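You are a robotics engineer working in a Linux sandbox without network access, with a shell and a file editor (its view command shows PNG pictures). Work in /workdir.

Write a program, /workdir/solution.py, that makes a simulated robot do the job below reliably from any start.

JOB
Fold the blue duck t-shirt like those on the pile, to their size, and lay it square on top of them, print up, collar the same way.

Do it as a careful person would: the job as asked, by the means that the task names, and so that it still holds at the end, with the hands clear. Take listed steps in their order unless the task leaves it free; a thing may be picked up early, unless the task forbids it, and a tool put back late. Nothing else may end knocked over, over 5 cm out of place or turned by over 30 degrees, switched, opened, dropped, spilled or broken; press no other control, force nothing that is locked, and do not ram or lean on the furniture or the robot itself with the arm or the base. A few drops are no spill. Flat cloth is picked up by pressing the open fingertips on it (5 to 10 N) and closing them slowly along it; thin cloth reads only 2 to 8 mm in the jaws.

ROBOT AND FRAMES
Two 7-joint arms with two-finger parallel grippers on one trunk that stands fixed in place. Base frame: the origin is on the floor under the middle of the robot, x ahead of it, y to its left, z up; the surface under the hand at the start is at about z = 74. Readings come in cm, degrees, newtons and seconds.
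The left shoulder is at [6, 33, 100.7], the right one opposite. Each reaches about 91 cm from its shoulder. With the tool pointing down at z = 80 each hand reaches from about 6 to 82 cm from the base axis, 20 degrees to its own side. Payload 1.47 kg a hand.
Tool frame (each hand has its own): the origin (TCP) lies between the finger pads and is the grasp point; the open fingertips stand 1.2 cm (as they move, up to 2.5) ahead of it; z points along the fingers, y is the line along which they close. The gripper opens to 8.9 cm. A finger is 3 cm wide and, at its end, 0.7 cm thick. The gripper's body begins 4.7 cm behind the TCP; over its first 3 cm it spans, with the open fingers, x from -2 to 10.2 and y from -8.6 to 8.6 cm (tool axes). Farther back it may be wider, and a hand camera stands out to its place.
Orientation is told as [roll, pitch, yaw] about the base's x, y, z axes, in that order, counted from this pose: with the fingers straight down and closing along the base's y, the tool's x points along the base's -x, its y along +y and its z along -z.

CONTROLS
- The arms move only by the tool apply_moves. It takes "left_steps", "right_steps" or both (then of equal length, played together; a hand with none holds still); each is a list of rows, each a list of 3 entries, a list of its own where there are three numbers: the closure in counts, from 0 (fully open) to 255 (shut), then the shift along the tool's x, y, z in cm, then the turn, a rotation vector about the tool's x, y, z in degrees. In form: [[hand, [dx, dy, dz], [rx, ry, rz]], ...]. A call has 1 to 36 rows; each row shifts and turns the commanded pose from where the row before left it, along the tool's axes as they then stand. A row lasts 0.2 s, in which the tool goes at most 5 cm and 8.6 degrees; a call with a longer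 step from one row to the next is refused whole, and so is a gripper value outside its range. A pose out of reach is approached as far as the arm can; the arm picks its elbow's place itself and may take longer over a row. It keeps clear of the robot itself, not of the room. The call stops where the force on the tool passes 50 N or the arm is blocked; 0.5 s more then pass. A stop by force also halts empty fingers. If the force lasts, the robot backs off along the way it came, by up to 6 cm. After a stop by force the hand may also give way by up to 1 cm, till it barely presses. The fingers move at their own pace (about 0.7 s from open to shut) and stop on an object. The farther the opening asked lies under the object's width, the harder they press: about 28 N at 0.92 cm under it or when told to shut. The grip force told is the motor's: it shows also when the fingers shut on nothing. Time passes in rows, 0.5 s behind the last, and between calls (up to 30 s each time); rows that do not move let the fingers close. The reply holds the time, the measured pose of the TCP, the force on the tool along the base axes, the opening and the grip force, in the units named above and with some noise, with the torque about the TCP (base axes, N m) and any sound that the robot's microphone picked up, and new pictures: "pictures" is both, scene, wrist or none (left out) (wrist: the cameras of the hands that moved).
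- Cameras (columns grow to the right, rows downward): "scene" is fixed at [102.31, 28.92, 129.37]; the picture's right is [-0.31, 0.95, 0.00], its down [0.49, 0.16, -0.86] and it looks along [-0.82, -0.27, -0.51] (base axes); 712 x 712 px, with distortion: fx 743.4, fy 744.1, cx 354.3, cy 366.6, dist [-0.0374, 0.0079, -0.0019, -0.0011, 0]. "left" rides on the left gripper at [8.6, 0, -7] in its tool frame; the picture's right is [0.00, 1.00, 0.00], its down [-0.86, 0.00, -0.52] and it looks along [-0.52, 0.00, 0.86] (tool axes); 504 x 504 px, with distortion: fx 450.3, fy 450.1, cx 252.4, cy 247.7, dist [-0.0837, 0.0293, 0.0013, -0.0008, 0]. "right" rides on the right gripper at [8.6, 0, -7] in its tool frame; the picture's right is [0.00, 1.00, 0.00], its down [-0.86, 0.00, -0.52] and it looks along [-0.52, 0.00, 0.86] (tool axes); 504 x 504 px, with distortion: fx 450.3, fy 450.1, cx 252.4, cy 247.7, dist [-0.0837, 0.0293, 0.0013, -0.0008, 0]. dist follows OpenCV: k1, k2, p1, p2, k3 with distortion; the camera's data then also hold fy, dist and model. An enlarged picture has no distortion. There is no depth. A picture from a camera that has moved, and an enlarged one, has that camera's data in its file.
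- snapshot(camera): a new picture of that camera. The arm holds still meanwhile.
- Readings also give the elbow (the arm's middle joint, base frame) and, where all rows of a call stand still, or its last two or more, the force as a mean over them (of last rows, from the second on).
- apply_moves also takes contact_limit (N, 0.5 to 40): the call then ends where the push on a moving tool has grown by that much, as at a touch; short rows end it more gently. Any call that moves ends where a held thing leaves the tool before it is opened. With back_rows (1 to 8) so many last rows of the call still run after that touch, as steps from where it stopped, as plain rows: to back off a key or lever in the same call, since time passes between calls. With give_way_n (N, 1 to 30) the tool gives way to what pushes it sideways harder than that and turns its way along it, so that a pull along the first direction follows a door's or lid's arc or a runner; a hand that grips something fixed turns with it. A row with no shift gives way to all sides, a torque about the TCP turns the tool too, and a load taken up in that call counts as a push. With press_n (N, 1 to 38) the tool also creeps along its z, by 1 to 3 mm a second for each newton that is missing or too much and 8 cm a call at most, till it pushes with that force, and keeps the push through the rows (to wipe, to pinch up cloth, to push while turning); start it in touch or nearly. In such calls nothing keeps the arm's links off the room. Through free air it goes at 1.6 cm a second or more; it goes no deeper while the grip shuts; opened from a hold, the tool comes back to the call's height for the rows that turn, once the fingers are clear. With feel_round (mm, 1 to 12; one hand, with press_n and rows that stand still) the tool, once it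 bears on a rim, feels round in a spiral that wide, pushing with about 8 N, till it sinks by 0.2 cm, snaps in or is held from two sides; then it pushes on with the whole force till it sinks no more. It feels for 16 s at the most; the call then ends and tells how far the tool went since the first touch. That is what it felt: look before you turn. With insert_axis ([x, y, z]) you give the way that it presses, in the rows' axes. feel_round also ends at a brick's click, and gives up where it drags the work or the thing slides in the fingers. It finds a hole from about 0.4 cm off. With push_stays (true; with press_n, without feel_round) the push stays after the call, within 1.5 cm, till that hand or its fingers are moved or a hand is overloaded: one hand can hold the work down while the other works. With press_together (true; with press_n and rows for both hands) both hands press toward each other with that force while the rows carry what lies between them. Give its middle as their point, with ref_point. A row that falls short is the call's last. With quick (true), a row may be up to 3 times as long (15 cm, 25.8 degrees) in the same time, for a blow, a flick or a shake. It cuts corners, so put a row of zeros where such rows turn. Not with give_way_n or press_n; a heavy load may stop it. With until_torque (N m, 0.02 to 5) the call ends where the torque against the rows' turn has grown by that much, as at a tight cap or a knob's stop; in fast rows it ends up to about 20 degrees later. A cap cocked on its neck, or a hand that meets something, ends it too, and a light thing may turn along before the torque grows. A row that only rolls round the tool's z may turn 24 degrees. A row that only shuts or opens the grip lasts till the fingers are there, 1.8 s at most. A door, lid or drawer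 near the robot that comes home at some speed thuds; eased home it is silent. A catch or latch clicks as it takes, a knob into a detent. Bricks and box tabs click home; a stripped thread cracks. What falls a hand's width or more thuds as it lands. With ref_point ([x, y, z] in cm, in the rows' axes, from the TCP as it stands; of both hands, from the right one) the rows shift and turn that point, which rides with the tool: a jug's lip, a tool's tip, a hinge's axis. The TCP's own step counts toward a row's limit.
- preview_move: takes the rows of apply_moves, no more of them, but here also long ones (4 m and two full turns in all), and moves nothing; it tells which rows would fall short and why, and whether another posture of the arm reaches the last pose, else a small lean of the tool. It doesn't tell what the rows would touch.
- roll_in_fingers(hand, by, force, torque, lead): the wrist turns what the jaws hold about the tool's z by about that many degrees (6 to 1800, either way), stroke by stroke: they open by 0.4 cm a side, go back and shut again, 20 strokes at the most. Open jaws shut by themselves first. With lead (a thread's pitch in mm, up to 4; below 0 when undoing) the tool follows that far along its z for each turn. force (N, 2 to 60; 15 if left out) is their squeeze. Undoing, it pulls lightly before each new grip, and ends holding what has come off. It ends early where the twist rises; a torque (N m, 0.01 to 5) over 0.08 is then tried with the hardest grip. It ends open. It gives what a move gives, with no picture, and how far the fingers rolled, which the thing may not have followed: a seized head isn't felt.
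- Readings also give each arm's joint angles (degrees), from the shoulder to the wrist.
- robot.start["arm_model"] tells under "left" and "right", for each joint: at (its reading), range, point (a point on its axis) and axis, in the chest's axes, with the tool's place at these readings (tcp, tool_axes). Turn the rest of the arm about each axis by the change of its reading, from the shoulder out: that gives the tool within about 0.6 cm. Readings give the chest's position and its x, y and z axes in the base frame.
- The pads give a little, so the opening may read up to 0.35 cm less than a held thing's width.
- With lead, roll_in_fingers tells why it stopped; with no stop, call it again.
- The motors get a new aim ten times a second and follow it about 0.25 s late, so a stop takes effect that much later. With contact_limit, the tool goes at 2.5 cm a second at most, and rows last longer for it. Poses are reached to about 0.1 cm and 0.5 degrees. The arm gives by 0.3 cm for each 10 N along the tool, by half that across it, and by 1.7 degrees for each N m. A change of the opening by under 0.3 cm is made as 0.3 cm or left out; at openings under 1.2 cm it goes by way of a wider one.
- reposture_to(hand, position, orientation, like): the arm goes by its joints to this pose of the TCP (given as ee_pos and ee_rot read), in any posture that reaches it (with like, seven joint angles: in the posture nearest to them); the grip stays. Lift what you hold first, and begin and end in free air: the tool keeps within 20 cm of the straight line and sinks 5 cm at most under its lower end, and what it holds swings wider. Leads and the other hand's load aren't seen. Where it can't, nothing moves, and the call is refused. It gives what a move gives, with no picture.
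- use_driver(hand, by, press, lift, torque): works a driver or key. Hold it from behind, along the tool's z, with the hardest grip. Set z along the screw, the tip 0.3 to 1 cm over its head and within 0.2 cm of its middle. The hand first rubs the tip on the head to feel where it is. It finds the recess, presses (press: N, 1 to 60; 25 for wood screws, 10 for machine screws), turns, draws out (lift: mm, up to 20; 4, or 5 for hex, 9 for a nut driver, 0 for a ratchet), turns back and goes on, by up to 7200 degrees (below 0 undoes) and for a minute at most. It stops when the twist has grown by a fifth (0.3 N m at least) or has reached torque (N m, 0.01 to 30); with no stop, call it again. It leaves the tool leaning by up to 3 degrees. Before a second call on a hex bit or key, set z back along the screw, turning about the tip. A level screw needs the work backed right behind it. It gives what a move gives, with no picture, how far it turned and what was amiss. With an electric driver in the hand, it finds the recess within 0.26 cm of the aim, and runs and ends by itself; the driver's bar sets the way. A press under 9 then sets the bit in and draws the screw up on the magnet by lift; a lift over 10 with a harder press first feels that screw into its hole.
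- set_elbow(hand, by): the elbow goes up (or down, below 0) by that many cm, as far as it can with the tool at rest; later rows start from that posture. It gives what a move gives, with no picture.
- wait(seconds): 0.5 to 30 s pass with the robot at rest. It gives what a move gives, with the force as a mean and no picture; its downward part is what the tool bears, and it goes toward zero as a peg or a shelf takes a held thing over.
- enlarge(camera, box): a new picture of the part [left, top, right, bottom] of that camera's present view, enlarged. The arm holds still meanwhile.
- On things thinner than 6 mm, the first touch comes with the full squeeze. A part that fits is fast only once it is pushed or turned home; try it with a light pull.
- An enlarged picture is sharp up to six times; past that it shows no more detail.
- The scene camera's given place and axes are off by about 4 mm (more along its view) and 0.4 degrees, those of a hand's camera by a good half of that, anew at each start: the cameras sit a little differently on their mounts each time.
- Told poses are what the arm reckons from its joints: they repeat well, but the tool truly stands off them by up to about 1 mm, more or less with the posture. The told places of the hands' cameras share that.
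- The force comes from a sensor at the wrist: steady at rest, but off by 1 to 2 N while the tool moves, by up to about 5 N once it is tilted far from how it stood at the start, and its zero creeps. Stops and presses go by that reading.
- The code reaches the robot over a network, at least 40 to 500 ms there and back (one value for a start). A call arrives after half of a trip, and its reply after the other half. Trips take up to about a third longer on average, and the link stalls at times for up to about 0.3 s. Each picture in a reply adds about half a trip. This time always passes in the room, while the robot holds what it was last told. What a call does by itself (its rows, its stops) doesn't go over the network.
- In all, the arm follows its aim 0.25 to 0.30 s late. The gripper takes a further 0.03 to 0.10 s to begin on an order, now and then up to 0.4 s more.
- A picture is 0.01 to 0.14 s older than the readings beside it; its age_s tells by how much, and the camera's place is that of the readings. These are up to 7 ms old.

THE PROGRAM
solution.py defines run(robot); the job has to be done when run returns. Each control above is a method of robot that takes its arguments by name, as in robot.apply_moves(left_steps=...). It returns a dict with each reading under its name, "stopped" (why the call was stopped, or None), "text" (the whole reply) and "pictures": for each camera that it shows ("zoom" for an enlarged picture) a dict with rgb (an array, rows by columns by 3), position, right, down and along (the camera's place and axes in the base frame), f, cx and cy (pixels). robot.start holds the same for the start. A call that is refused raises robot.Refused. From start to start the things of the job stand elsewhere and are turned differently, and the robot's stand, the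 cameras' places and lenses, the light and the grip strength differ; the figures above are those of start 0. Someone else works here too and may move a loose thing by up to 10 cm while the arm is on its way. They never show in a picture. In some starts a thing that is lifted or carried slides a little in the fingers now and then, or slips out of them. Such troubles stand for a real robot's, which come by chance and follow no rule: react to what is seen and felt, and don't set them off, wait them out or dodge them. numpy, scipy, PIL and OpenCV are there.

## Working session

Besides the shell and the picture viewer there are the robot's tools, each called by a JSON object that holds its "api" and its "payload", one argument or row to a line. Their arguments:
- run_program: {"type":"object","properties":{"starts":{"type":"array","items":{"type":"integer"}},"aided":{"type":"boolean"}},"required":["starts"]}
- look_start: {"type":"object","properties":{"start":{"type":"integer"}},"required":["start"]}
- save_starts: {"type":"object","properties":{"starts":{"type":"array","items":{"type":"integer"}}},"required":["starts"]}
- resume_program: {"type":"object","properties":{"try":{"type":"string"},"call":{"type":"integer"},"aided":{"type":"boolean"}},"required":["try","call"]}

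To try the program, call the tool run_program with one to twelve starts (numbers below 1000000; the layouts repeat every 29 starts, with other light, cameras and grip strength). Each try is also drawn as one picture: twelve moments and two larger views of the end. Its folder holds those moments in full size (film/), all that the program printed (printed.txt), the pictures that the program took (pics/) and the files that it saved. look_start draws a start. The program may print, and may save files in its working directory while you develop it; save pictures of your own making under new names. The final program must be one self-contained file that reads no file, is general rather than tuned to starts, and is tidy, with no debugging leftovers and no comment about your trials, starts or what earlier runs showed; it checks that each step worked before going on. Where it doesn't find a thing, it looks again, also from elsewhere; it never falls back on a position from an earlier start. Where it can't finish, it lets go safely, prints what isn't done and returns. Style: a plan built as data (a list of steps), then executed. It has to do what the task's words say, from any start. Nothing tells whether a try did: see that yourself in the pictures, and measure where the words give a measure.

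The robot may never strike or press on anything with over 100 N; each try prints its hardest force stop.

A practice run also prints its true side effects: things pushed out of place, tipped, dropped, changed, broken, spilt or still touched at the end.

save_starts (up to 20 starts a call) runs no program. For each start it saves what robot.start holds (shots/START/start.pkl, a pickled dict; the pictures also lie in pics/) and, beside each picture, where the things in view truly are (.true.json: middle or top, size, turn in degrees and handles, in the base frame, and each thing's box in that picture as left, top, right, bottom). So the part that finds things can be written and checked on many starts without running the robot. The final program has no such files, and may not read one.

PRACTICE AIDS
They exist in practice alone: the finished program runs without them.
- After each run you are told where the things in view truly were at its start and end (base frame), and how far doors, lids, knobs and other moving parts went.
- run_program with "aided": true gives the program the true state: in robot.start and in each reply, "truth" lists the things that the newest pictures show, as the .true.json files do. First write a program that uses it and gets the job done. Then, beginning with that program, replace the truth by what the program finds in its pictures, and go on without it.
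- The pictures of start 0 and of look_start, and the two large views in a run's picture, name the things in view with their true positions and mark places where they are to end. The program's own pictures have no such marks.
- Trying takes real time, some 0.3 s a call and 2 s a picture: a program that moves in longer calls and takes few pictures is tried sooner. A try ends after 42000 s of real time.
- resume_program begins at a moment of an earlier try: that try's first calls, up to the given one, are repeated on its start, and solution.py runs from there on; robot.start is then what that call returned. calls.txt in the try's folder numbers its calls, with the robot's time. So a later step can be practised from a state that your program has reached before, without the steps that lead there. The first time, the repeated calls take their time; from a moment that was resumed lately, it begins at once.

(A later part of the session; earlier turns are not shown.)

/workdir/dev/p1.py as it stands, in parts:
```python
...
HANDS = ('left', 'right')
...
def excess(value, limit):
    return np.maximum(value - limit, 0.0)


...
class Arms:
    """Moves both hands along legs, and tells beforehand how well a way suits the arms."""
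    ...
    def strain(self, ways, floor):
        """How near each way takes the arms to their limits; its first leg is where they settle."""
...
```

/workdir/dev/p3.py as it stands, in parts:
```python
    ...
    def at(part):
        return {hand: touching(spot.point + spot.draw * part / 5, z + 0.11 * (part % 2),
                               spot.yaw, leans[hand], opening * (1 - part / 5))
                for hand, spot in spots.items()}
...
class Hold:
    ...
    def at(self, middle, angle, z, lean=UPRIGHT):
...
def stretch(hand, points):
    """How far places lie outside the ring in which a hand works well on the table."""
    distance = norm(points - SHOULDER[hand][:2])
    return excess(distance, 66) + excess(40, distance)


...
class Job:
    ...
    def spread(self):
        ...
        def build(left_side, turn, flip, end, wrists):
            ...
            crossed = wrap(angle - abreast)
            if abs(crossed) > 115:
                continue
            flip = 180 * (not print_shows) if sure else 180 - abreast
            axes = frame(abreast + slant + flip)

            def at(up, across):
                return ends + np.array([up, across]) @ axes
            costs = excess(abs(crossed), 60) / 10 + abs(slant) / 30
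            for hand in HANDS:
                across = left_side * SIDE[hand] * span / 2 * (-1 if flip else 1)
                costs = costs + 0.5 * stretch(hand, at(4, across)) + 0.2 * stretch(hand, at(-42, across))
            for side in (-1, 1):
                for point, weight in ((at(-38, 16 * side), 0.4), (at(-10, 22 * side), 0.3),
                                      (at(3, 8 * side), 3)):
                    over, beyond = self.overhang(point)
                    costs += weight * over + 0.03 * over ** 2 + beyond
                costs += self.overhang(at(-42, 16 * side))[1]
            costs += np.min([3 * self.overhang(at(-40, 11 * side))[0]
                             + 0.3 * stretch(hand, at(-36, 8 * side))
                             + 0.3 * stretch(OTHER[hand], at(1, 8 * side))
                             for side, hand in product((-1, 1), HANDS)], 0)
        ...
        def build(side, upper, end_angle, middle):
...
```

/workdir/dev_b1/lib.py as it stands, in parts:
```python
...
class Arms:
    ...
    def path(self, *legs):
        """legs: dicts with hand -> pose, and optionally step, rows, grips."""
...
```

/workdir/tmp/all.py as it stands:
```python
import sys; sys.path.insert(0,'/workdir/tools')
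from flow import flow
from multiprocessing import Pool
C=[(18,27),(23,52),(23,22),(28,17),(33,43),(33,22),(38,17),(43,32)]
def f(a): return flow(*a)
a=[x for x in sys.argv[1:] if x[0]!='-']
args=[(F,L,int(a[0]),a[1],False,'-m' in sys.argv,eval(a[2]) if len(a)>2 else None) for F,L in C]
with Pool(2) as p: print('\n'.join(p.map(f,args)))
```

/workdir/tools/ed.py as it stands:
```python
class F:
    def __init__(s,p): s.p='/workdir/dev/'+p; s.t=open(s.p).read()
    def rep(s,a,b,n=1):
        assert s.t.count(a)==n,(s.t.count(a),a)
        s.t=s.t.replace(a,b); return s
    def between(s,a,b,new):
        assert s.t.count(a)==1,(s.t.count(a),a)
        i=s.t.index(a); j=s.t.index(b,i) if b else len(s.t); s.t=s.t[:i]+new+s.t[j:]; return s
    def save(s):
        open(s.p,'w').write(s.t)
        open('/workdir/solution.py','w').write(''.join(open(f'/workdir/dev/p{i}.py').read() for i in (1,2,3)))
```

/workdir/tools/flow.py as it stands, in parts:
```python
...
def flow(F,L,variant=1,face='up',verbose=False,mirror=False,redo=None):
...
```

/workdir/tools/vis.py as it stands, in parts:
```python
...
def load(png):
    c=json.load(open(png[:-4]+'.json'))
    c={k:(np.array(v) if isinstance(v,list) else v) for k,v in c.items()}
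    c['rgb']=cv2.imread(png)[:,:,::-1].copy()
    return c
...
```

```bash
cd /workdir; cat > tmp/ed3.py <<'EOF'
import sys; sys.path.insert(0,'/workdir/tools')
from ed import F
f=F('p3.py')
f.rep('''                costs = costs + 0.5 * stretch(hand, at(4, across)) + 0.2 * stretch(hand, at(-42, across))
''','''                costs = costs + 0.5 * stretch(hand, at(4, across)) + 0.2 * stretch(hand, at(-42, across))
                costs += excess(self.right + 10, at(5, across)[:, 1])
''')
f.rep("            costs = excess(abs(crossed), 60) / 10 + abs(slant) / 30\n","            costs = excess(abs(crossed), 60) / 10 + abs(slant - 45 * (abreast == flip)) / 15\n")
f.save()
EOF
python tmp/ed3.py; python tmp/all.py 1 up | grep -v -E 'grab|stack|fast joint'; python tmp/all.py 1 down | grep -v -E 'grab|fast joint'
```

```text
== F=18 L=27 v1 up mirror=False steps=9 done=True sim=248 cpu=4
  choose spread 576 120 cost 7.1 strain 0.5 {14: 0.5} 1 -2.5 180 [46.0, -15.5] (0, 0)
  choose spread 576 120 cost 3.4 strain 0.0 {} -1 1.6 180 [58.0, 0.5] (0, 0)
  choose fold_sides 144 120 cost 6.4 strain 0.0 {} -1 left 85 [59.0, 0.5]
  choose fold_half 156 120 cost 3.1 strain 2.6 {14: 2.6} 85.0 [57.0, -2.5]
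     fold it in half: WARN arms close 3.2 row 4 wrist/fore
     fold it in half: WARN arms close 3.9 row 12 wrist/fore
== F=23 L=52 v1 up mirror=False steps=9 done=True sim=247 cpu=6
  choose spread 576 480 cost 12.9 strain 3.5 {1: 1.6, 3: 1.0, 11: 0.4, 14: 0.5} 1 12.5 180 [35.0, 1.5] (0, 1)
  choose spread 576 120 cost 10.0 strain 1.1 {1: 1.1} -1 -73.4 180 [67.0, 9.5] (0, 0)
  choose fold_sides 216 120 cost 6.8 strain 9.7 {14: 9.7} -1 left 39 [46.0, 13.5]
     fold the sides : WARN arms close 2.1 row 4 elbow/wrist
     fold the sides : WARN arms close -0.5 row 2 elbow/wrist
  choose fold_half 156 120 cost 5.6 strain 3.4 {3: 2.8, 4: 0.6} 9.0 [50.0, 7.5]
== F=23 L=22 v1 up mirror=False steps=9 done=True sim=247 cpu=4
  choose spread 576 120 cost 7.3 strain 0.5 {14: 0.5} 1 12.5 180 [47.0, -25.5] (0, 0)
  choose spread 576 120 cost 4.3 strain 0.0 {} -1 -13.4 180 [63.0, -1.5] (0, 0)
  choose fold_sides 144 120 cost 8.0 strain 0.7 {4: 0.5} 1 left 85 [58.0, -1.5]
  choose fold_half 156 120 cost 3.0 strain 1.5 {14: 1.5} 85.0 [56.0, -1.5]
     fold it in half: WARN arms close 3.8 row 4 wrist/fore
== F=28 L=17 v1 up mirror=False steps=9 done=True sim=247 cpu=4
  choose spread 576 120 cost 9.3 strain 0.5 {14: 0.5} 1 -17.5 180 [40.0, -21.5] (0, 0)
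  choose spread 576 120 cost 6.8 strain 0.0 {} -1 16.6 180 [68.0, -1.5] (0, 0)
  choose fold_sides 144 120 cost 7.1 strain 1.6 {10: 0.7, 11: 0.6} 1 left 85 [57.0, -7.5]
  choose fold_half 156 120 cost 3.5 strain 1.4 {14: 1.4} 85.0 [52.0, -7.5]
     fold it in half: WARN arms close 4.0 row 4 wrist/fore
== F=33 L=43 v1 up mirror=False steps=9 done=True sim=247 cpu=5
  choose spread 576 240 cost 9.8 strain 1.0 {11: 0.5, 14: 0.5} 1 12.5 180 [45.0, -7.5] (0, 0)
  choose spread 576 120 cost 12.9 strain 0.5 {11: 0.5} -1 1.6 180 [65.0, 20.5] (0, 0)
     lay it flat, pr: WARN right knuckle low 75.4 row 15
  choose fold_sides 144 120 cost 2.7 strain 0.0 {} -1 left 85 [59.0, 1.5]
  choose fold_half 156 120 cost 3.1 strain 3.1 {14: 3.0} 85.0 [57.0, -1.5]
     fold it in half: WARN arms close 2.8 row 4 wrist/fore
== F=33 L=22 v1 up mirror=False steps=9 done=True sim=248 cpu=4
  choose spread 576 120 cost 7.4 strain 0.5 {14: 0.5} 1 -2.5 180 [45.0, -21.5] (0, 0)
  choose spread 576 120 cost 9.5 strain 0.0 {} -1 1.6 180 [73.0, 2.5] (0, 0)
  choose fold_sides 144 120 cost 2.5 strain 2.1 {4: 0.5, 10: 1.4} 1 left 85 [56.0, -1.5]
  choose fold_half 156 120 cost 3.3 strain 0.3 {} 85.0 [51.0, -1.5]
== F=38 L=17 v1 up mirror=False steps=9 done=True sim=249 cpu=4
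  choose spread 576 120 cost 10.1 strain 0.5 {14: 0.5} 1 -17.5 180 [46.0, -21.5] (0, 0)
  choose spread 576 120 cost 11.2 strain 0.0 {} -1 31.6 180 [70.0, 2.5] (0, 0)
  choose fold_sides 144 120 cost 3.8 strain 1.7 {10: 1.1, 11: 0.5} 1 left 85 [55.0, -7.5]
  choose fold_half 156 120 cost 3.0 strain 1.6 {14: 1.6} 85.0 [53.0, -7.5]
== F=43 L=32 v1 up mirror=False steps=9 done=True sim=249 cpu=4
  choose spread 576 120 cost 10.2 strain 0.6 {14: 0.5} 1 12.5 180 [55.0, -18.5] (0, 0)
  choose spread 576 120 cost 18.5 strain 0.2 {} -1 1.6 180 [71.0, 9.5] (0, 0)
  choose fold_sides 144 120 cost 2.5 strain 1.4 {4: 0.7, 10: 0.7} 1 left 85 [57.0, 2.5]
  choose fold_half 156 120 cost 3.1 strain 2.0 {14: 2.0} 85.0 [55.0, -0.5]
     fold it in half: WARN arms close 3.9 row 4 wrist/fore
fold the sides under: the arms cannot reach that
== F=18 L=27 v1 down mirror=False steps=10 done=True sim=248 cpu=4
  choose spread 576 120 cost 7.1 strain 0.5 {14: 0.5} 1 -2.5 180 [46.0, -15.5] (0, 0)
  choose fold_sides 72 0 cost 7.5 strain 31.0 {0: 11.2, 1: 5.3, 2: 10.5, 3: 4.0} 1 right -39 [47.0, -11.5]
  SETBACK the arms cannot reach that
  choose spread 576 120 cost 7.1 strain 0.0 {} -1 1.6 0 [38.0, -19.5] (0, 0)
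  choose fold_sides 72 0 cost 6.3 strain 0.0 {} 1 right -39 [47.0, -11.5]
  choose fold_half 156 120 cost 7.3 strain 1.3 {4: 0.6, 10: 0.4, 11: 0.4} 1.0 [48.0, -2.5]
  choose stack 28 0 cost 7.0 strain 11.3 {10: 2.8, 11: 2.7, 12: 5.8} -90 36 3
     lay it on the p: WARN right camera low 75.0 row 13
== F=23 L=52 v1 down mirror=False steps=8 done=True sim=224 cpu=5
  choose spread 576 480 cost 12.9 strain 3.5 {1: 1.6, 3: 1.0, 11: 0.4, 14: 0.5} 1 12.5 180 [35.0, 1.5] (0, 1)
  choose fold_sides 72 0 cost 16.2 strain 0.0 {} 1 right -32 [55.0, 1.5]
  choose fold_half 156 120 cost 6.4 strain 1.0 {4: 0.7} 8.0 [50.0, 4.5]
  choose stack 28 0 cost 0.0 strain 4.4 {8: 4.4} -270 0 3
     lay it on the p: WARN right joint 7 at 169 row 7
== F=23 L=22 v1 down mirror=False steps=8 done=True sim=224 cpu=3
  choose spread 576 120 cost 7.3 strain 0.5 {14: 0.5} 1 12.5 180 [47.0, -25.5] (0, 0)
  choose fold_sides 72 0 cost 5.8 strain 0.0 {} -1 right -39 [46.0, -13.5]
  choose fold_half 156 120 cost 8.1 strain 0.9 {4: 0.4} 1.0 [50.0, -1.5]
  choose stack 28 0 cost 5.0 strain 7.9 {8: 7.0, 11: 0.9} -270 30 3
     lay it on the p: WARN right joint 7 at 174 row 8
== F=28 L=17 v1 down mirror=False steps=8 done=True sim=224 cpu=3
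  choose spread 576 120 cost 9.3 strain 0.5 {14: 0.5} 1 -17.5 180 [40.0, -21.5] (0, 0)
  choose fold_sides 72 0 cost 14.4 strain 7.0 {8: 7.0} -1 right -32 [54.0, -7.5]
     fold the sides : WARN right joint 7 at -175 row 23
  choose fold_half 156 120 cost 7.2 strain 0.8 {4: 0.7} 8.0 [49.0, -1.5]
  choose stack 28 0 cost 2.0 strain 7.8 {7: 0.8, 8: 7.0} -270 12 3
     lay it on the p: WARN right joint 7 at 175 row 6
== F=33 L=43 v1 down mirror=False steps=8 done=True sim=224 cpu=4
  choose spread 576 240 cost 9.8 strain 1.0 {11: 0.5, 14: 0.5} 1 12.5 180 [45.0, -7.5] (0, 0)
  choose fold_sides 72 0 cost 9.7 strain 0.0 {} -1 right -32 [59.0, -1.5]
  choose fold_half 156 120 cost 7.2 strain 0.7 {4: 0.6} 8.0 [51.0, 7.5]
  choose stack 28 0 cost 0.0 strain 2.1 {8: 2.1} -270 0 3
== F=33 L=22 v1 down mirror=False steps=8 done=True sim=224 cpu=3
  choose spread 576 120 cost 7.4 strain 0.5 {14: 0.5} 1 -2.5 180 [45.0, -21.5] (0, 0)
  choose fold_sides 72 0 cost 12.6 strain 0.3 {8: 0.3} -1 right -39 [59.0, -7.5]
  choose fold_half 156 120 cost 8.5 strain 0.3 {} 1.0 [54.0, 1.5]
  choose stack 28 0 cost 0.0 strain 4.1 {8: 4.1} -270 0 3
     lay it on the p: WARN right joint 7 at 169 row 7
== F=38 L=17 v1 down mirror=False steps=8 done=True sim=227 cpu=3
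  choose spread 576 120 cost 10.1 strain 0.5 {14: 0.5} 1 -17.5 180 [46.0, -21.5] (0, 0)
  choose fold_sides 72 0 cost 19.0 strain 0.0 {} -1 right -39 [61.0, -7.5]
  choose fold_half 156 120 cost 8.1 strain 0.9 {4: 0.8} 11.0 [50.0, 1.5]
  choose stack 28 0 cost 0.0 strain 9.0 {8: 3.4, 9: 0.4, 10: 0.4, 11: 0.9, 12: 3.9} -270 0 3
== F=43 L=32 v1 down mirror=False steps=8 done=True sim=225 cpu=3
  choose spread 576 120 cost 10.2 strain 0.6 {14: 0.5} 1 12.5 180 [55.0, -18.5] (0, 0)
  choose fold_sides 72 0 cost 16.6 strain 0.0 {} -1 right -39 [63.0, -9.5]
  choose fold_half 156 120 cost 8.6 strain 1.5 {3: 0.8, 4: 0.7} 11.0 [52.0, 5.5]
  choose stack 28 0 cost 0.0 strain 0.0 {} -270 0 3
```

```bash
cd /workdir; cat > tmp/ed3.py <<'EOF'
import sys; sys.path.insert(0,'/workdir/tools')
from ed import F
f=F('p3.py')
f.rep("            costs = excess(abs(crossed), 60) / 10 + abs(slant - 45 * (abreast == flip)) / 15\n","            # The sides are folded best with the collar to the left.\n            costs = excess(abs(crossed), 60) / 10 + abs(slant - (45 if abreast == flip else -45)) / 12\n")
f.save()
EOF
python tmp/ed3.py; python tmp/all.py 1 up | grep -v -E 'grab|stack|fast joint'; python tmp/all.py 1 down | grep -v -E 'grab|fast joint'
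```

```text
== F=18 L=27 v1 up mirror=False steps=9 done=True sim=248 cpu=5
  choose spread 576 240 cost 11.6 strain 0.5 {14: 0.5} 1 -2.5 180 [46.0, -15.5] (0, 0)
  choose spread 576 120 cost 3.4 strain 0.0 {} -1 1.6 180 [58.0, 0.5] (0, 0)
  choose fold_sides 144 120 cost 6.4 strain 0.0 {} -1 left 85 [59.0, 0.5]
  choose fold_half 156 120 cost 3.1 strain 2.6 {14: 2.6} 85.0 [57.0, -2.5]
     fold it in half: WARN arms close 3.2 row 4 wrist/fore
     fold it in half: WARN arms close 3.9 row 12 wrist/fore
== F=23 L=52 v1 up mirror=False steps=9 done=True sim=247 cpu=6
  choose spread 576 480 cost 17.6 strain 3.5 {1: 1.6, 3: 1.0, 11: 0.4, 14: 0.5} 1 12.5 180 [35.0, 1.5] (0, 1)
  choose spread 576 120 cost 11.0 strain 1.1 {1: 1.1} -1 -73.4 180 [67.0, 9.5] (0, 0)
  choose fold_sides 216 120 cost 6.8 strain 9.7 {14: 9.7} -1 left 39 [46.0, 13.5]
     fold the sides : WARN arms close 2.1 row 4 elbow/wrist
     fold the sides : WARN arms close -0.5 row 2 elbow/wrist
  choose fold_half 156 120 cost 5.6 strain 3.4 {3: 2.8, 4: 0.6} 9.0 [50.0, 7.5]
== F=23 L=22 v1 up mirror=False steps=9 done=True sim=247 cpu=5
  choose spread 576 240 cost 11.8 strain 0.5 {14: 0.5} 1 -2.5 180 [47.0, -21.5] (0, 0)
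  choose spread 576 120 cost 4.3 strain 0.0 {} -1 1.6 180 [63.0, -1.5] (0, 0)
  choose fold_sides 144 120 cost 8.0 strain 0.7 {4: 0.5} 1 left 85 [58.0, -1.5]
  choose fold_half 156 120 cost 3.0 strain 1.5 {14: 1.5} 85.0 [56.0, -1.5]
     fold it in half: WARN arms close 3.8 row 4 wrist/fore
== F=28 L=17 v1 up mirror=False steps=9 done=True sim=247 cpu=4
  choose spread 576 240 cost 13.6 strain 0.5 {14: 0.5} 1 -17.5 180 [40.0, -21.5] (0, 0)
  choose spread 576 120 cost 6.8 strain 0.0 {} -1 16.6 180 [68.0, -1.5] (0, 0)
  choose fold_sides 144 120 cost 7.1 strain 1.6 {10: 0.7, 11: 0.6} 1 left 85 [57.0, -7.5]
  choose fold_half 156 120 cost 3.5 strain 1.4 {14: 1.4} 85.0 [52.0, -7.5]
     fold it in half: WARN arms close 4.0 row 4 wrist/fore
== F=33 L=43 v1 up mirror=False steps=9 done=True sim=247 cpu=5
  choose spread 576 360 cost 14.5 strain 1.0 {11: 0.5, 14: 0.5} 1 12.5 180 [45.0, -7.5] (0, 0)
  choose spread 576 120 cost 13.1 strain 0.5 {11: 0.5} -1 -13.4 180 [73.0, 12.5] (0, 0)
     lay it flat, pr: WARN right knuckle low 75.1 row 16
  choose fold_sides 144 120 cost 2.1 strain 1.2 {4: 0.7, 10: 0.5} 1 left 85 [56.0, 1.5]
  choose fold_half 156 120 cost 3.1 strain 1.0 {14: 1.0} 85.0 [54.0, -1.5]
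== F=33 L=22 v1 up mirror=False steps=9 done=True sim=248 cpu=5
  choose spread 576 240 cost 11.9 strain 0.5 {14: 0.5} 1 -2.5 180 [45.0, -21.5] (0, 0)
  choose spread 576 120 cost 9.5 strain 0.0 {} -1 1.6 180 [73.0, 2.5] (0, 0)
  choose fold_sides 144 120 cost 2.5 strain 2.1 {4: 0.5, 10: 1.4} 1 left 85 [56.0, -1.5]
  choose fold_half 156 120 cost 3.3 strain 0.3 {} 85.0 [51.0, -1.5]
== F=38 L=17 v1 up mirror=False steps=9 done=True sim=249 cpu=5
  choose spread 576 240 cost 14.4 strain 0.5 {14: 0.5} 1 -17.5 180 [46.0, -21.5] (0, 0)
  choose spread 576 120 cost 11.4 strain 0.0 {} -1 31.6 180 [70.0, 2.5] (0, 0)
  choose fold_sides 144 120 cost 3.8 strain 1.7 {10: 1.1, 11: 0.5} 1 left 85 [55.0, -7.5]
  choose fold_half 156 120 cost 3.0 strain 1.6 {14: 1.6} 85.0 [53.0, -7.5]
== F=43 L=32 v1 up mirror=False steps=9 done=True sim=249 cpu=5
  choose spread 576 240 cost 14.9 strain 0.6 {14: 0.5} 1 12.5 180 [55.0, -18.5] (0, 0)
  choose spread 576 120 cost 18.7 strain 0.2 {} -1 1.6 180 [71.0, 9.5] (0, 0)
  choose fold_sides 144 120 cost 2.5 strain 1.4 {4: 0.7, 10: 0.7} 1 left 85 [57.0, 2.5]
  choose fold_half 156 120 cost 3.1 strain 2.0 {14: 2.0} 85.0 [55.0, -0.5]
     fold it in half: WARN arms close 3.9 row 4 wrist/fore
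fold the sides under: the arms cannot reach that
== F=18 L=27 v1 down mirror=False steps=10 done=True sim=248 cpu=6
  choose spread 576 240 cost 11.6 strain 0.5 {14: 0.5} 1 -2.5 180 [46.0, -15.5] (0, 0)
  choose fold_sides 72 0 cost 7.5 strain 31.0 {0: 11.2, 1: 5.3, 2: 10.5, 3: 4.0} 1 right -39 [47.0, -11.5]
  SETBACK the arms cannot reach that
  choose spread 576 240 cost 11.6 strain 0.0 {} -1 1.6 0 [38.0, -19.5] (0, 0)
  choose fold_sides 72 0 cost 6.3 strain 0.0 {} 1 right -39 [47.0, -11.5]
  choose fold_half 156 120 cost 7.3 strain 1.3 {4: 0.6, 10: 0.4, 11: 0.4} 1.0 [48.0, -2.5]
  choose stack 28 0 cost 7.0 strain 11.3 {10: 2.8, 11: 2.7, 12: 5.8} -90 36 3
     lay it on the p: WARN right camera low 75.0 row 13
== F=23 L=52 v1 down mirror=False steps=8 done=True sim=224 cpu=5
  choose spread 576 480 cost 17.6 strain 3.5 {1: 1.6, 3: 1.0, 11: 0.4, 14: 0.5} 1 12.5 180 [35.0, 1.5] (0, 1)
  choose fold_sides 72 0 cost 16.2 strain 0.0 {} 1 right -32 [55.0, 1.5]
  choose fold_half 156 120 cost 6.4 strain 1.0 {4: 0.7} 8.0 [50.0, 4.5]
  choose stack 28 0 cost 0.0 strain 4.4 {8: 4.4} -270 0 3
     lay it on the p: WARN right joint 7 at 169 row 7
== F=23 L=22 v1 down mirror=False steps=8 done=True sim=224 cpu=4
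  choose spread 576 240 cost 11.8 strain 0.5 {14: 0.5} 1 -2.5 180 [47.0, -21.5] (0, 0)
  choose fold_sides 72 0 cost 6.8 strain 6.2 {8: 6.2} -1 right -39 [52.0, -10.5]
     fold the sides : WARN right joint 7 at -174 row 23
  choose fold_half 156 120 cost 7.3 strain 1.2 {4: 0.6, 11: 0.5} 1.0 [47.0, -4.5]
  choose stack 28 0 cost 6.0 strain 9.3 {8: 6.4, 11: 0.9, 12: 1.9} -90 30 3
     lay it on the p: WARN right joint 7 at -174 row 16
== F=28 L=17 v1 down mirror=False steps=8 done=True sim=224 cpu=4
  choose spread 576 240 cost 13.6 strain 0.5 {14: 0.5} 1 -17.5 180 [40.0, -21.5] (0, 0)
  choose fold_sides 72 0 cost 14.4 strain 7.0 {8: 7.0} -1 right -32 [54.0, -7.5]
     fold the sides : WARN right joint 7 at -175 row 23
  choose fold_half 156 120 cost 7.2 strain 0.8 {4: 0.7} 8.0 [49.0, -1.5]
  choose stack 28 0 cost 2.0 strain 7.8 {7: 0.8, 8: 7.0} -270 12 3
     lay it on the p: WARN right joint 7 at 175 row 6
== F=33 L=43 v1 down mirror=False steps=8 done=True sim=224 cpu=4
  choose spread 576 360 cost 14.5 strain 1.0 {11: 0.5, 14: 0.5} 1 12.5 180 [45.0, -7.5] (0, 0)
  choose fold_sides 72 0 cost 9.7 strain 0.0 {} -1 right -32 [59.0, -1.5]
  choose fold_half 156 120 cost 7.2 strain 0.7 {4: 0.6} 8.0 [51.0, 7.5]
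  choose stack 28 0 cost 0.0 strain 2.1 {8: 2.1} -270 0 3
== F=33 L=22 v1 down mirror=False steps=8 done=True sim=224 cpu=4
  choose spread 576 240 cost 11.9 strain 0.5 {14: 0.5} 1 -2.5 180 [45.0, -21.5] (0, 0)
  choose fold_sides 72 0 cost 12.6 strain 0.3 {8: 0.3} -1 right -39 [59.0, -7.5]
  choose fold_half 156 120 cost 8.5 strain 0.3 {} 1.0 [54.0, 1.5]
  choose stack 28 0 cost 0.0 strain 4.1 {8: 4.1} -270 0 3
     lay it on the p: WARN right joint 7 at 169 row 7
== F=38 L=17 v1 down mirror=False steps=8 done=True sim=227 cpu=4
  choose spread 576 240 cost 14.4 strain 0.5 {14: 0.5} 1 -17.5 180 [46.0, -21.5] (0, 0)
  choose fold_sides 72 0 cost 19.0 strain 0.0 {} -1 right -39 [61.0, -7.5]
  choose fold_half 156 120 cost 8.1 strain 0.9 {4: 0.8} 11.0 [50.0, 1.5]
  choose stack 28 0 cost 0.0 strain 9.0 {8: 3.4, 9: 0.4, 10: 0.4, 11: 0.9, 12: 3.9} -270 0 3
== F=43 L=32 v1 down mirror=False steps=8 done=True sim=225 cpu=4
  choose spread 576 240 cost 14.9 strain 0.6 {14: 0.5} 1 12.5 180 [55.0, -18.5] (0, 0)
  choose fold_sides 72 0 cost 16.6 strain 0.0 {} -1 right -39 [63.0, -9.5]
  choose fold_half 156 120 cost 8.6 strain 1.5 {3: 0.8, 4: 0.7} 11.0 [52.0, 5.5]
  choose stack 28 0 cost 0.0 strain 0.0 {} -270 0 3
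```

```bash
cd /workdir; cat > tmp/d1.py <<'EOF'
import sys; sys.path[:0]=['/workdir/tools','/workdir']
import flow, solution as S, numpy as np
orig=S.Arms.choose
def choose(self,options,build,floor):
    if sys.argv[4] in build.__qualname__:
        keys=sorted({tuple(np.round(o[1:int(sys.argv[5])+1] if not isinstance(o[2],str) else (o[1],o[3]),0)) for o in options})
        for k in keys:
            os=[o for o in options if tuple(np.round(o[1:int(sys.argv[5])+1] if not isinstance(o[2],str) else (o[1],o[3]),0))==k]
            c=self.strain([sum(build(*o[1:]),[]) for o in os],floor); t=c+[o[0] for o in os]; i=t.argmin()
            print(k,'cost %.1f strain %.1f'%(os[i][0],c[i]),{int(k): round(float(v), 1) for k, v in enumerate(self.worst[:, i]) if v > 0.3},os[i][3:])
        print()
    return orig(self,options,build,floor)
S.Arms.choose=choose
flow.flow(int(sys.argv[1]),int(sys.argv[2]),1,sys.argv[3])
EOF
python tmp/d1.py 33 32 down spread 2 | sed 's/np.float64//g'; python tmp/d1.py 23 52 up fold_sides 2| sed 's/np.float64//g'
```

```text
((1.0), (-107.0)) cost 6.2 strain 27.4 {1: 5.3, 14: 21.9} (180, array([49. ,  9.5]), (0, 0))
((1.0), (-92.0)) cost 5.0 strain 27.9 {1: 4.9, 4: 0.3, 10: 0.6, 14: 21.9} (180, array([45. ,  5.5]), (0, 0))
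((1.0), (-77.0)) cost 7.6 strain 32.4 {0: 0.5, 1: 5.2, 3: 1.1, 4: 0.7, 10: 3.1, 14: 21.9} (180, array([45. ,  1.5]), (0, 0))
((1.0), (-62.0)) cost 13.0 strain 75.6 {0: 33.9, 3: 4.9, 4: 3.1, 7: 17.9, 8: 0.4, 10: 7.7, 11: 7.1, 14: 0.5} (180, array([45. , -2.5]), (0, 1))
((1.0), (-47.0)) cost 15.9 strain 76.2 {0: 7.7, 1: 3.8, 3: 3.5, 4: 2.1, 7: 43.2, 10: 7.7, 11: 7.6, 14: 0.5} (180, array([ 41. , -10.5]), (0, 1))
((1.0), (-32.0)) cost 17.2 strain 3.4 {4: 0.8, 10: 2.0, 14: 0.5} (180, array([ 45. , -14.5]), (0, 1))
((1.0), (-17.0)) cost 12.8 strain 1.5 {3: 0.4, 10: 0.6, 14: 0.5} (180, array([ 41. , -14.5]), (0, 1))
((1.0), (-2.0)) cost 11.5 strain 0.6 {14: 0.5} (180, array([ 45. , -14.5]), (0, 0))
((1.0), (13.0)) cost 12.8 strain 0.5 {14: 0.5} (180, array([ 49. , -18.5]), (0, 0))

(np.int64(-1), np.int64(-39)) cost 19.1 strain 6.1 {12: 6.1} (-39, array([58. ,  1.5]))
(np.int64(-1), np.int64(-32)) cost 14.4 strain 6.1 {12: 6.1} (-32, array([55. ,  1.5]))
(np.int64(-1), np.int64(-25)) cost 17.4 strain 2.0 {11: 1.9} (-25, array([55. ,  7.5]))
(np.int64(-1), np.int64(25)) cost 9.3 strain 11.9 {14: 11.9} (25, array([49. , 10.5]))
(np.int64(-1), np.int64(32)) cost 7.5 strain 10.4 {14: 10.4} (32, array([49. , 10.5]))
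(np.int64(-1), np.int64(39)) cost 6.8 strain 9.7 {14: 9.7} (39, array([46. , 13.5]))
(np.int64(-1), np.int64(75)) cost 15.6 strain 9.7 {14: 9.7} (75, array([52. ,  7.5]))
(np.int64(-1), np.int64(80)) cost 13.3 strain 9.7 {14: 9.7} (80, array([58. ,  4.5]))
(np.int64(-1), np.int64(85)) cost 10.2 strain 9.7 {14: 9.7} (85, array([55. ,  4.5]))
(np.int64(1), np.int64(-39)) cost 32.9 strain 1354.2 {7: 1247.0, 8: 7.0, 9: 11.7, 10: 7.9, 12: 80.8} (-39, array([49. ,  1.5]))
(np.int64(1), np.int64(-32)) cost 28.7 strain 1428.1 {7: 1321.9, 8: 7.0, 9: 11.7, 10: 7.9, 12: 79.6} (-32, array([49. ,  1.5]))
(np.int64(1), np.int64(-25)) cost 29.0 strain 1397.3 {7: 1291.0, 8: 7.0, 9: 11.7, 10: 7.9, 12: 79.7} (-25, array([49. , -1.5]))
(np.int64(1), np.int64(25)) cost 10.0 strain 35.6 {14: 35.6} (25, array([49. , 13.5]))
(np.int64(1), np.int64(32)) cost 8.6 strain 35.4 {14: 35.4} (32, array([49. , 13.5]))
(np.int64(1), np.int64(39)) cost 8.0 strain 35.1 {14: 35.1} (39, array([49. , 13.5]))
(np.int64(1), np.int64(75)) cost 13.0 strain 36.0 {4: 0.7, 10: 0.6, 14: 34.7} (75, array([52. ,  7.5]))
(np.int64(1), np.int64(80)) cost 10.0 strain 36.5 {4: 1.0, 10: 0.8, 14: 34.7} (80, array([52. ,  7.5]))
(np.int64(1), np.int64(85)) cost 11.5 strain 35.5 {4: 0.7, 14: 34.7} (85, array([58. ,  4.5]))
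```

```bash
cd /workdir; python tmp/d1.py 23 52 up spread 2 | sed 's/np.float64//g'; grep choose runs/018_start20/log.txt; python - <<'EOF'
import glob,json
R={}
for f in glob.glob('/workdir/shots/*/pics/000_scene.true.json'):
    s=int(f.split('/')[3]); t=json.load(open(f))['things']
    for x in t:
        if 'tray' in x['name']:
            m=x.get('middle') or x.get('top'); R[s]=(round(m[0]-22),round(m[1]+35))
print(sorted(R.items()))
EOF
```

```text
((1.0), (-107.0)) cost 6.9 strain 108.6 {0: 79.7, 1: 7.0, 14: 21.9} (180, array([51. , 25.5]), (0, 0))
((1.0), (-92.0)) cost 6.3 strain 108.4 {0: 79.6, 1: 7.0, 14: 21.9} (180, array([47. , 21.5]), (0, 0))
((1.0), (-77.0)) cost 7.7 strain 128.7 {0: 99.8, 1: 7.0, 14: 21.9} (180, array([43. , 17.5]), (0, 0))
((1.0), (-62.0)) cost 12.7 strain 118.4 {0: 86.5, 1: 7.0, 6: 2.8, 14: 21.9} (180, array([31. , 25.5]), (0, 0))
((1.0), (-47.0)) cost 16.3 strain 163.7 {0: 121.1, 1: 7.0, 3: 7.9, 4: 8.0, 6: 6.1, 7: 1.5, 8: 4.3, 10: 4.3, 11: 2.7, 14: 0.9} (180, array([27. ,  5.5]), (0, 1))
((1.0), (-32.0)) cost 15.0 strain 119.1 {0: 20.5, 1: 7.0, 3: 4.9, 4: 3.8, 6: 2.8, 7: 66.1, 10: 5.6, 11: 7.8, 14: 0.5} (180, array([35. ,  5.5]), (0, 1))
((1.0), (-17.0)) cost 13.7 strain 14.3 {0: 2.4, 3: 4.2, 10: 1.0, 11: 1.0, 12: 5.2, 14: 0.5} (180, array([43. ,  1.5]), (0, 1))
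((1.0), (-2.0)) cost 15.9 strain 8.9 {1: 1.7, 3: 0.8, 10: 1.3, 12: 4.6, 14: 0.5} (180, array([35. ,  1.5]), (0, 1))
((1.0), (13.0)) cost 17.6 strain 3.5 {1: 1.6, 3: 1.0, 11: 0.4, 14: 0.5} (180, array([35. ,  1.5]), (0, 1))

((-1.0), (-118.0)) cost 12.1 strain 7.7 {1: 6.2, 10: 0.3, 14: 1.2} (180, array([55. ,  5.5]), (0, 0))
((-1.0), (-103.0)) cost 10.6 strain 2.7 {1: 1.5, 14: 1.2} (180, array([63. ,  9.5]), (0, 0))
((-1.0), (-88.0)) cost 10.9 strain 2.3 {1: 1.1, 14: 1.2} (180, array([67. , 13.5]), (0, 0))
((-1.0), (-73.0)) cost 11.0 strain 1.2 {1: 1.1} (180, array([67. ,  9.5]), (0, 0))
((-1.0), (-58.0)) cost 11.1 strain 1.3 {1: 1.1} (180, array([67. ,  9.5]), (0, 0))
((-1.0), (-43.0)) cost 12.1 strain 1.3 {1: 1.1} (180, array([71. ,  9.5]), (0, 0))
((-1.0), (-28.0)) cost 11.8 strain 1.5 {1: 1.1, 3: 0.4} (180, array([67. , 17.5]), (0, 0))
((-1.0), (-13.0)) cost 12.8 strain 2.2 {1: 1.1, 3: 1.1} (180, array([59. , 21.5]), (0, 0))
((-1.0), (2.0)) cost 12.8 strain 2.0 {1: 1.1, 3: 0.4, 11: 0.5} (180, array([59. , 25.5]), (0, 0))

choose spread 576 120 cost 8.3 strain 0.0 {} 1 -37.9 [66.8, 10.5] (0, 1)
choose fold_sides 216 120 cost 5.2 strain 0.0 {} -1 left 39 [48.8, 11.5]
choose fold_half 156 120 cost 5.8 strain 2.0 {3: 1.2, 4: 0.7} 8.7 [49.8, 5.5]
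choose stack 14 0 cost 0.0 strain 4.9 {8: 4.2, 10: 0.7} -270 0Traceback (most recent call last):
  File "<stdin>", line 7, in <module>
TypeError: 'NoneType' object is not subscriptable
```

```bash
cd /workdir; cat > tmp/ed3.py <<'EOF'
import sys; sys.path.insert(0,'/workdir/tools')
from ed import F
f=F('p3.py')
f.between("            # The sides are folded best with the collar to the left.\n","            for hand in HANDS:\n                across",'''            # The sides are folded best with the shirt at a slant, its collar to the left.
            costs = (excess(abs(crossed), 60) / 10 + excess(30, abs(slant)) / 8
                     + abs(slant - (45 if abreast == flip else -45)) / 15)
''')
f.save()
EOF
python tmp/ed3.py; python - <<'EOF'
import glob,json
R={}
for f in glob.glob('/workdir/shots/*/pics/000_scene.true.json'):
    s=int(f.split('/')[3]); t=json.load(open(f))['things']
    for x in t:
        if 'tray' in x['name']:
            if s==0: print(x)
            m=[v for k,v in x.items() if k.startswith(('middle','top','pos','cent'))][0]; R[s]=(round(m[0]-22),round(m[1]+35))
print(sorted(R.items()))
EOF
```

```text
{'name': 'washing tray', 'centre': [55.2, 7.4, 77.2], 'size': [25.0, 32.0, 6.5], 'yaw': -80.0, 'tilt': 0, 'foot_top_z': [74.0, 80.5], 'box': [99, 427, 435, 733]}
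[(0, (33, 42)), (1, (34, 30)), (3, (29, 12)), (4, (32, 25)), (5, (35, 22)), (6, (37, 19)), (7, (26, 42)), (8, (30, 36)), (9, (38, 38)), (10, (28, 20)), (11, (38, 34)), (12, (24, 31)), (13, (39, 33)), (14, (33, 41)), (15, (39, 33)), (16, (21, 23)), (17, (27, 47)), (18, (35, 46)), (19, (33, 24)), (20, (22, 52)), (21, (31, 46)), (22, (19, 32)), (23, (36, 26)), (24, (26, 28)), (25, (25, 28)), (26, (23, 43)), (27, (17, 30)), (28, (26, 53))]
```

```bash
cd /workdir; sed -i 's/^C=.*/C=[(18,32),(23,48),(28,48),(33,47),(23,22),(28,17),(38,37),(38,17),(43,32),(23,42)]/' tmp/all.py; python tmp/all.py 1 up | grep -v -E 'grab|fast joint|choose stack.*strain [0-4]|close [34]' | cut -c1-130; python tmp/all.py 1 sure | grep -v -E 'grab|fast joint|choose stack.*strain [0-4]|close [34]' | cut -c1-130
```

```text
== F=18 L=32 v1 up mirror=False steps=9 done=True sim=247 cpu=4
  choose spread 576 240 cost 9.9 strain 0.5 {14: 0.5} 1 -2.5 180 [42.0, -10.5] (0, 0)
  choose spread 576 120 cost 4.5 strain 0.0 {} -1 1.6 180 [58.0, 5.5] (0, 0)
  choose fold_sides 144 120 cost 5.2 strain 0.0 {} -1 left 85 [59.0, -0.5]
  choose fold_half 156 120 cost 3.1 strain 2.7 {14: 2.7} 85.0 [57.0, -3.5]
== F=23 L=48 v1 up mirror=False steps=9 done=True sim=247 cpu=4
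  choose spread 576 240 cost 12.0 strain 2.2 {3: 1.2, 14: 0.5} 1 12.5 180 [43.0, -2.5] (0, 0)
  choose spread 576 120 cost 10.3 strain 0.1 {} -1 -28.4 180 [67.0, 13.5] (0, 0)
  choose fold_sides 144 120 cost 1.9 strain 0.0 {} 1 left 39 [46.0, 15.5]
  choose fold_half 156 120 cost 6.0 strain 2.9 {3: 2.3, 4: 0.6} 9.0 [50.0, 6.5]
== F=28 L=48 v1 up mirror=False steps=9 done=True sim=248 cpu=5
  choose spread 576 360 cost 12.1 strain 4.7 {3: 0.4, 7: 1.6, 10: 2.0, 14: 0.5} 1 12.5 180 [44.0, -2.5] (0, 0)
  choose spread 576 120 cost 11.0 strain 0.0 {} -1 -28.4 180 [72.0, 13.5] (0, 0)
     lay it flat, pr: WARN right knuckle low 75.4 row 15
  choose fold_sides 144 120 cost 2.4 strain 1.6 {4: 0.7, 10: 0.7} 1 left 85 [54.0, 0.5]
  choose fold_half 156 120 cost 3.0 strain 0.2 {} 85.0 [52.0, 0.5]
== F=33 L=47 v1 up mirror=False steps=9 done=True sim=247 cpu=5
  choose spread 576 480 cost 15.8 strain 4.3 {0: 1.1, 3: 1.5, 10: 0.6, 11: 0.6, 14: 0.5} 1 -2.5 180 [41.0, 0.5] (0, 1)
  choose spread 576 120 cost 14.2 strain 0.5 {11: 0.5} -1 16.6 180 [65.0, 20.5] (0, 0)
     lay it flat, pr: WARN right knuckle low 75.4 row 15
  choose fold_sides 144 120 cost 1.9 strain 1.1 {4: 0.7, 10: 0.4} 1 left 85 [56.0, 2.5]
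  choose fold_half 156 120 cost 3.1 strain 0.8 {14: 0.8} 85.0 [54.0, -0.5]
== F=23 L=22 v1 up mirror=False steps=9 done=True sim=247 cpu=4
  choose spread 576 240 cost 10.3 strain 0.5 {14: 0.5} 1 12.5 180 [47.0, -25.5] (0, 0)
  choose spread 576 120 cost 4.3 strain 0.0 {} -1 -13.4 180 [63.0, -1.5] (0, 0)
  choose fold_sides 144 120 cost 8.0 strain 0.7 {4: 0.5} 1 left 85 [58.0, -1.5]
  choose fold_half 156 120 cost 3.0 strain 1.5 {14: 1.5} 85.0 [56.0, -1.5]
== F=28 L=17 v1 up mirror=False steps=9 done=True sim=247 cpu=4
  choose spread 576 240 cost 12.3 strain 0.5 {14: 0.5} 1 -17.5 180 [40.0, -21.5] (0, 0)
  choose spread 576 120 cost 6.8 strain 0.0 {} -1 16.6 180 [68.0, -1.5] (0, 0)
  choose fold_sides 144 120 cost 7.1 strain 1.6 {10: 0.7, 11: 0.6} 1 left 85 [57.0, -7.5]
  choose fold_half 156 120 cost 3.5 strain 1.4 {14: 1.4} 85.0 [52.0, -7.5]
== F=38 L=37 v1 up mirror=False steps=9 done=True sim=247 cpu=4
  choose spread 576 240 cost 12.9 strain 0.7 {14: 0.5} 1 12.5 180 [50.0, -13.5] (0, 0)
  choose spread 576 120 cost 13.7 strain 0.2 {} -1 1.6 180 [70.0, 10.5] (0, 0)
  choose fold_sides 144 120 cost 1.3 strain 2.0 {4: 0.9, 10: 1.2} 1 left 85 [55.0, 4.5]
  choose fold_half 156 120 cost 3.4 strain 0.8 {14: 0.8} 85.0 [53.0, -1.5]
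== F=38 L=17 v1 up mirror=False steps=9 done=True sim=249 cpu=4
  choose spread 576 240 cost 13.1 strain 0.5 {14: 0.5} 1 -17.5 180 [46.0, -21.5] (0, 0)
  choose spread 576 120 cost 11.2 strain 0.0 {} -1 31.6 180 [70.0, 2.5] (0, 0)
  choose fold_sides 144 120 cost 3.8 strain 1.7 {10: 1.1, 11: 0.5} 1 left 85 [55.0, -7.5]
  choose fold_half 156 120 cost 3.0 strain 1.6 {14: 1.6} 85.0 [53.0, -7.5]
== F=43 L=32 v1 up mirror=False steps=9 done=True sim=249 cpu=4
  choose spread 576 240 cost 13.2 strain 0.6 {14: 0.5} 1 12.5 180 [55.0, -18.5] (0, 0)
  choose spread 576 120 cost 18.5 strain 0.2 {} -1 1.6 180 [71.0, 9.5] (0, 0)
  choose fold_sides 144 120 cost 2.5 strain 1.4 {4: 0.7, 10: 0.7} 1 left 85 [57.0, 2.5]
  choose fold_half 156 120 cost 3.1 strain 2.0 {14: 2.0} 85.0 [55.0, -0.5]
== F=23 L=42 v1 up mirror=False steps=9 done=True sim=247 cpu=4
  choose spread 576 240 cost 11.2 strain 0.5 {14: 0.5} 1 12.5 180 [43.0, -8.5] (0, 0)
  choose spread 576 120 cost 8.6 strain 0.1 {} -1 -28.4 180 [67.0, 7.5] (0, 0)
  choose fold_sides 144 120 cost 1.9 strain 0.0 {} 1 left 39 [46.0, 15.5]
  choose fold_half 156 120 cost 6.0 strain 2.9 {3: 2.3, 4: 0.6} 9.0 [50.0, 6.5]
== F=18 L=32 v1 sure mirror=False steps=8 done=True sim=224 cpu=2
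  choose spread 576 120 cost 4.7 strain 0.0 {} 1 11.9 0 [54.0, 9.5] (0, 0)
  choose fold_sides 144 120 cost 2.7 strain 0.0 {} -1 left 85 [59.0, -0.5]
  choose fold_half 156 120 cost 3.1 strain 2.7 {14: 2.7} 85.0 [57.0, -3.5]
== F=23 L=48 v1 sure mirror=False steps=8 done=True sim=223 cpu=2
  choose spread 576 120 cost 10.4 strain 0.0 {} 1 -3.1 0 [63.0, 21.5] (0, 1)
  choose fold_sides 144 120 cost 0.5 strain 0.0 {} -1 left 39 [49.0, 12.5]
  choose fold_half 156 120 cost 6.3 strain 1.3 {3: 0.5, 4: 0.8} 9.0 [50.0, 3.5]
     lay it on the p: WARN right joint 7 at 168 row 7
== F=28 L=48 v1 sure mirror=False steps=8 done=True sim=225 cpu=2
  choose spread 576 120 cost 11.7 strain 0.2 {} 1 -18.1 0 [72.0, 13.5] (0, 1)
     lay it flat, pr: WARN right knuckle low 75.3 row 16
  choose fold_sides 144 120 cost 2.4 strain 1.6 {4: 0.7, 10: 0.7} 1 left 85 [54.0, 0.5]
  choose fold_half 156 120 cost 3.0 strain 0.2 {} 85.0 [52.0, 0.5]
== F=33 L=47 v1 sure mirror=False steps=8 done=True sim=224 cpu=2
  choose spread 576 120 cost 13.9 strain 0.2 {} 1 11.9 0 [65.0, 20.5] (0, 0)
     lay it flat, pr: WARN right knuckle low 75.3 row 15
  choose fold_sides 144 120 cost 1.9 strain 1.1 {4: 0.7, 10: 0.4} 1 left 85 [56.0, 2.5]
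  choose fold_half 156 120 cost 3.1 strain 0.8 {14: 0.8} 85.0 [54.0, -0.5]
== F=23 L=22 v1 sure mirror=False steps=8 done=True sim=224 cpu=2
  choose spread 576 120 cost 4.2 strain 0.0 {} 1 -3.1 0 [63.0, -1.5] (0, 0)
  choose fold_sides 144 120 cost 8.0 strain 0.7 {4: 0.5} 1 left 85 [58.0, -1.5]
  choose fold_half 156 120 cost 3.0 strain 1.5 {14: 1.5} 85.0 [56.0, -1.5]
== F=28 L=17 v1 sure mirror=False steps=8 done=True sim=224 cpu=2
  choose spread 576 120 cost 6.4 strain 0.0 {} 1 -3.1 0 [68.0, -1.5] (0, 0)
  choose fold_sides 144 120 cost 7.1 strain 1.6 {10: 0.7, 11: 0.6} 1 left 85 [57.0, -7.5]
  choose fold_half 156 120 cost 3.5 strain 1.4 {14: 1.4} 85.0 [52.0, -7.5]
== F=38 L=37 v1 sure mirror=False steps=8 done=True sim=224 cpu=2
  choose spread 576 120 cost 12.9 strain 0.8 {11: 0.8} 1 11.9 0 [70.0, 14.5] (0, 0)
  choose fold_sides 144 120 cost 1.3 strain 1.9 {4: 0.9, 10: 1.1} 1 left 85 [55.0, 4.5]
  choose fold_half 156 120 cost 3.4 strain 0.8 {14: 0.8} 85.0 [53.0, -1.5]
== F=38 L=17 v1 sure mirror=False steps=8 done=True sim=226 cpu=2
  choose spread 576 120 cost 10.9 strain 0.0 {} 1 11.9 0 [70.0, 2.5] (0, 0)
  choose fold_sides 144 120 cost 3.8 strain 1.7 {10: 1.1, 11: 0.5} 1 left 85 [55.0, -7.5]
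  choose fold_half 156 120 cost 3.0 strain 1.6 {14: 1.6} 85.0 [53.0, -7.5]
== F=43 L=32 v1 sure mirror=False steps=8 done=True sim=226 cpu=2
  choose spread 576 120 cost 15.4 strain 0.8 {11: 0.7} 1 11.9 0 [75.0, 5.5] (0, 0)
  choose fold_sides 144 120 cost 2.7 strain 1.6 {4: 0.7, 10: 0.9} 1 left 85 [57.0, 2.5]
  choose fold_half 156 120 cost 3.1 strain 2.0 {14: 2.0} 85.0 [55.0, -0.5]
== F=23 L=42 v1 sure mirror=False steps=8 done=True sim=224 cpu=2
  choose spread 576 120 cost 8.4 strain 0.0 {} 1 11.9 0 [55.0, 19.5] (0, 0)
  choose fold_sides 144 120 cost 1.7 strain 0.0 {} -1 left 85 [58.0, 0.5]
  choose fold_half 156 120 cost 3.1 strain 1.8 {14: 1.8} 85.0 [56.0, -2.5]
```

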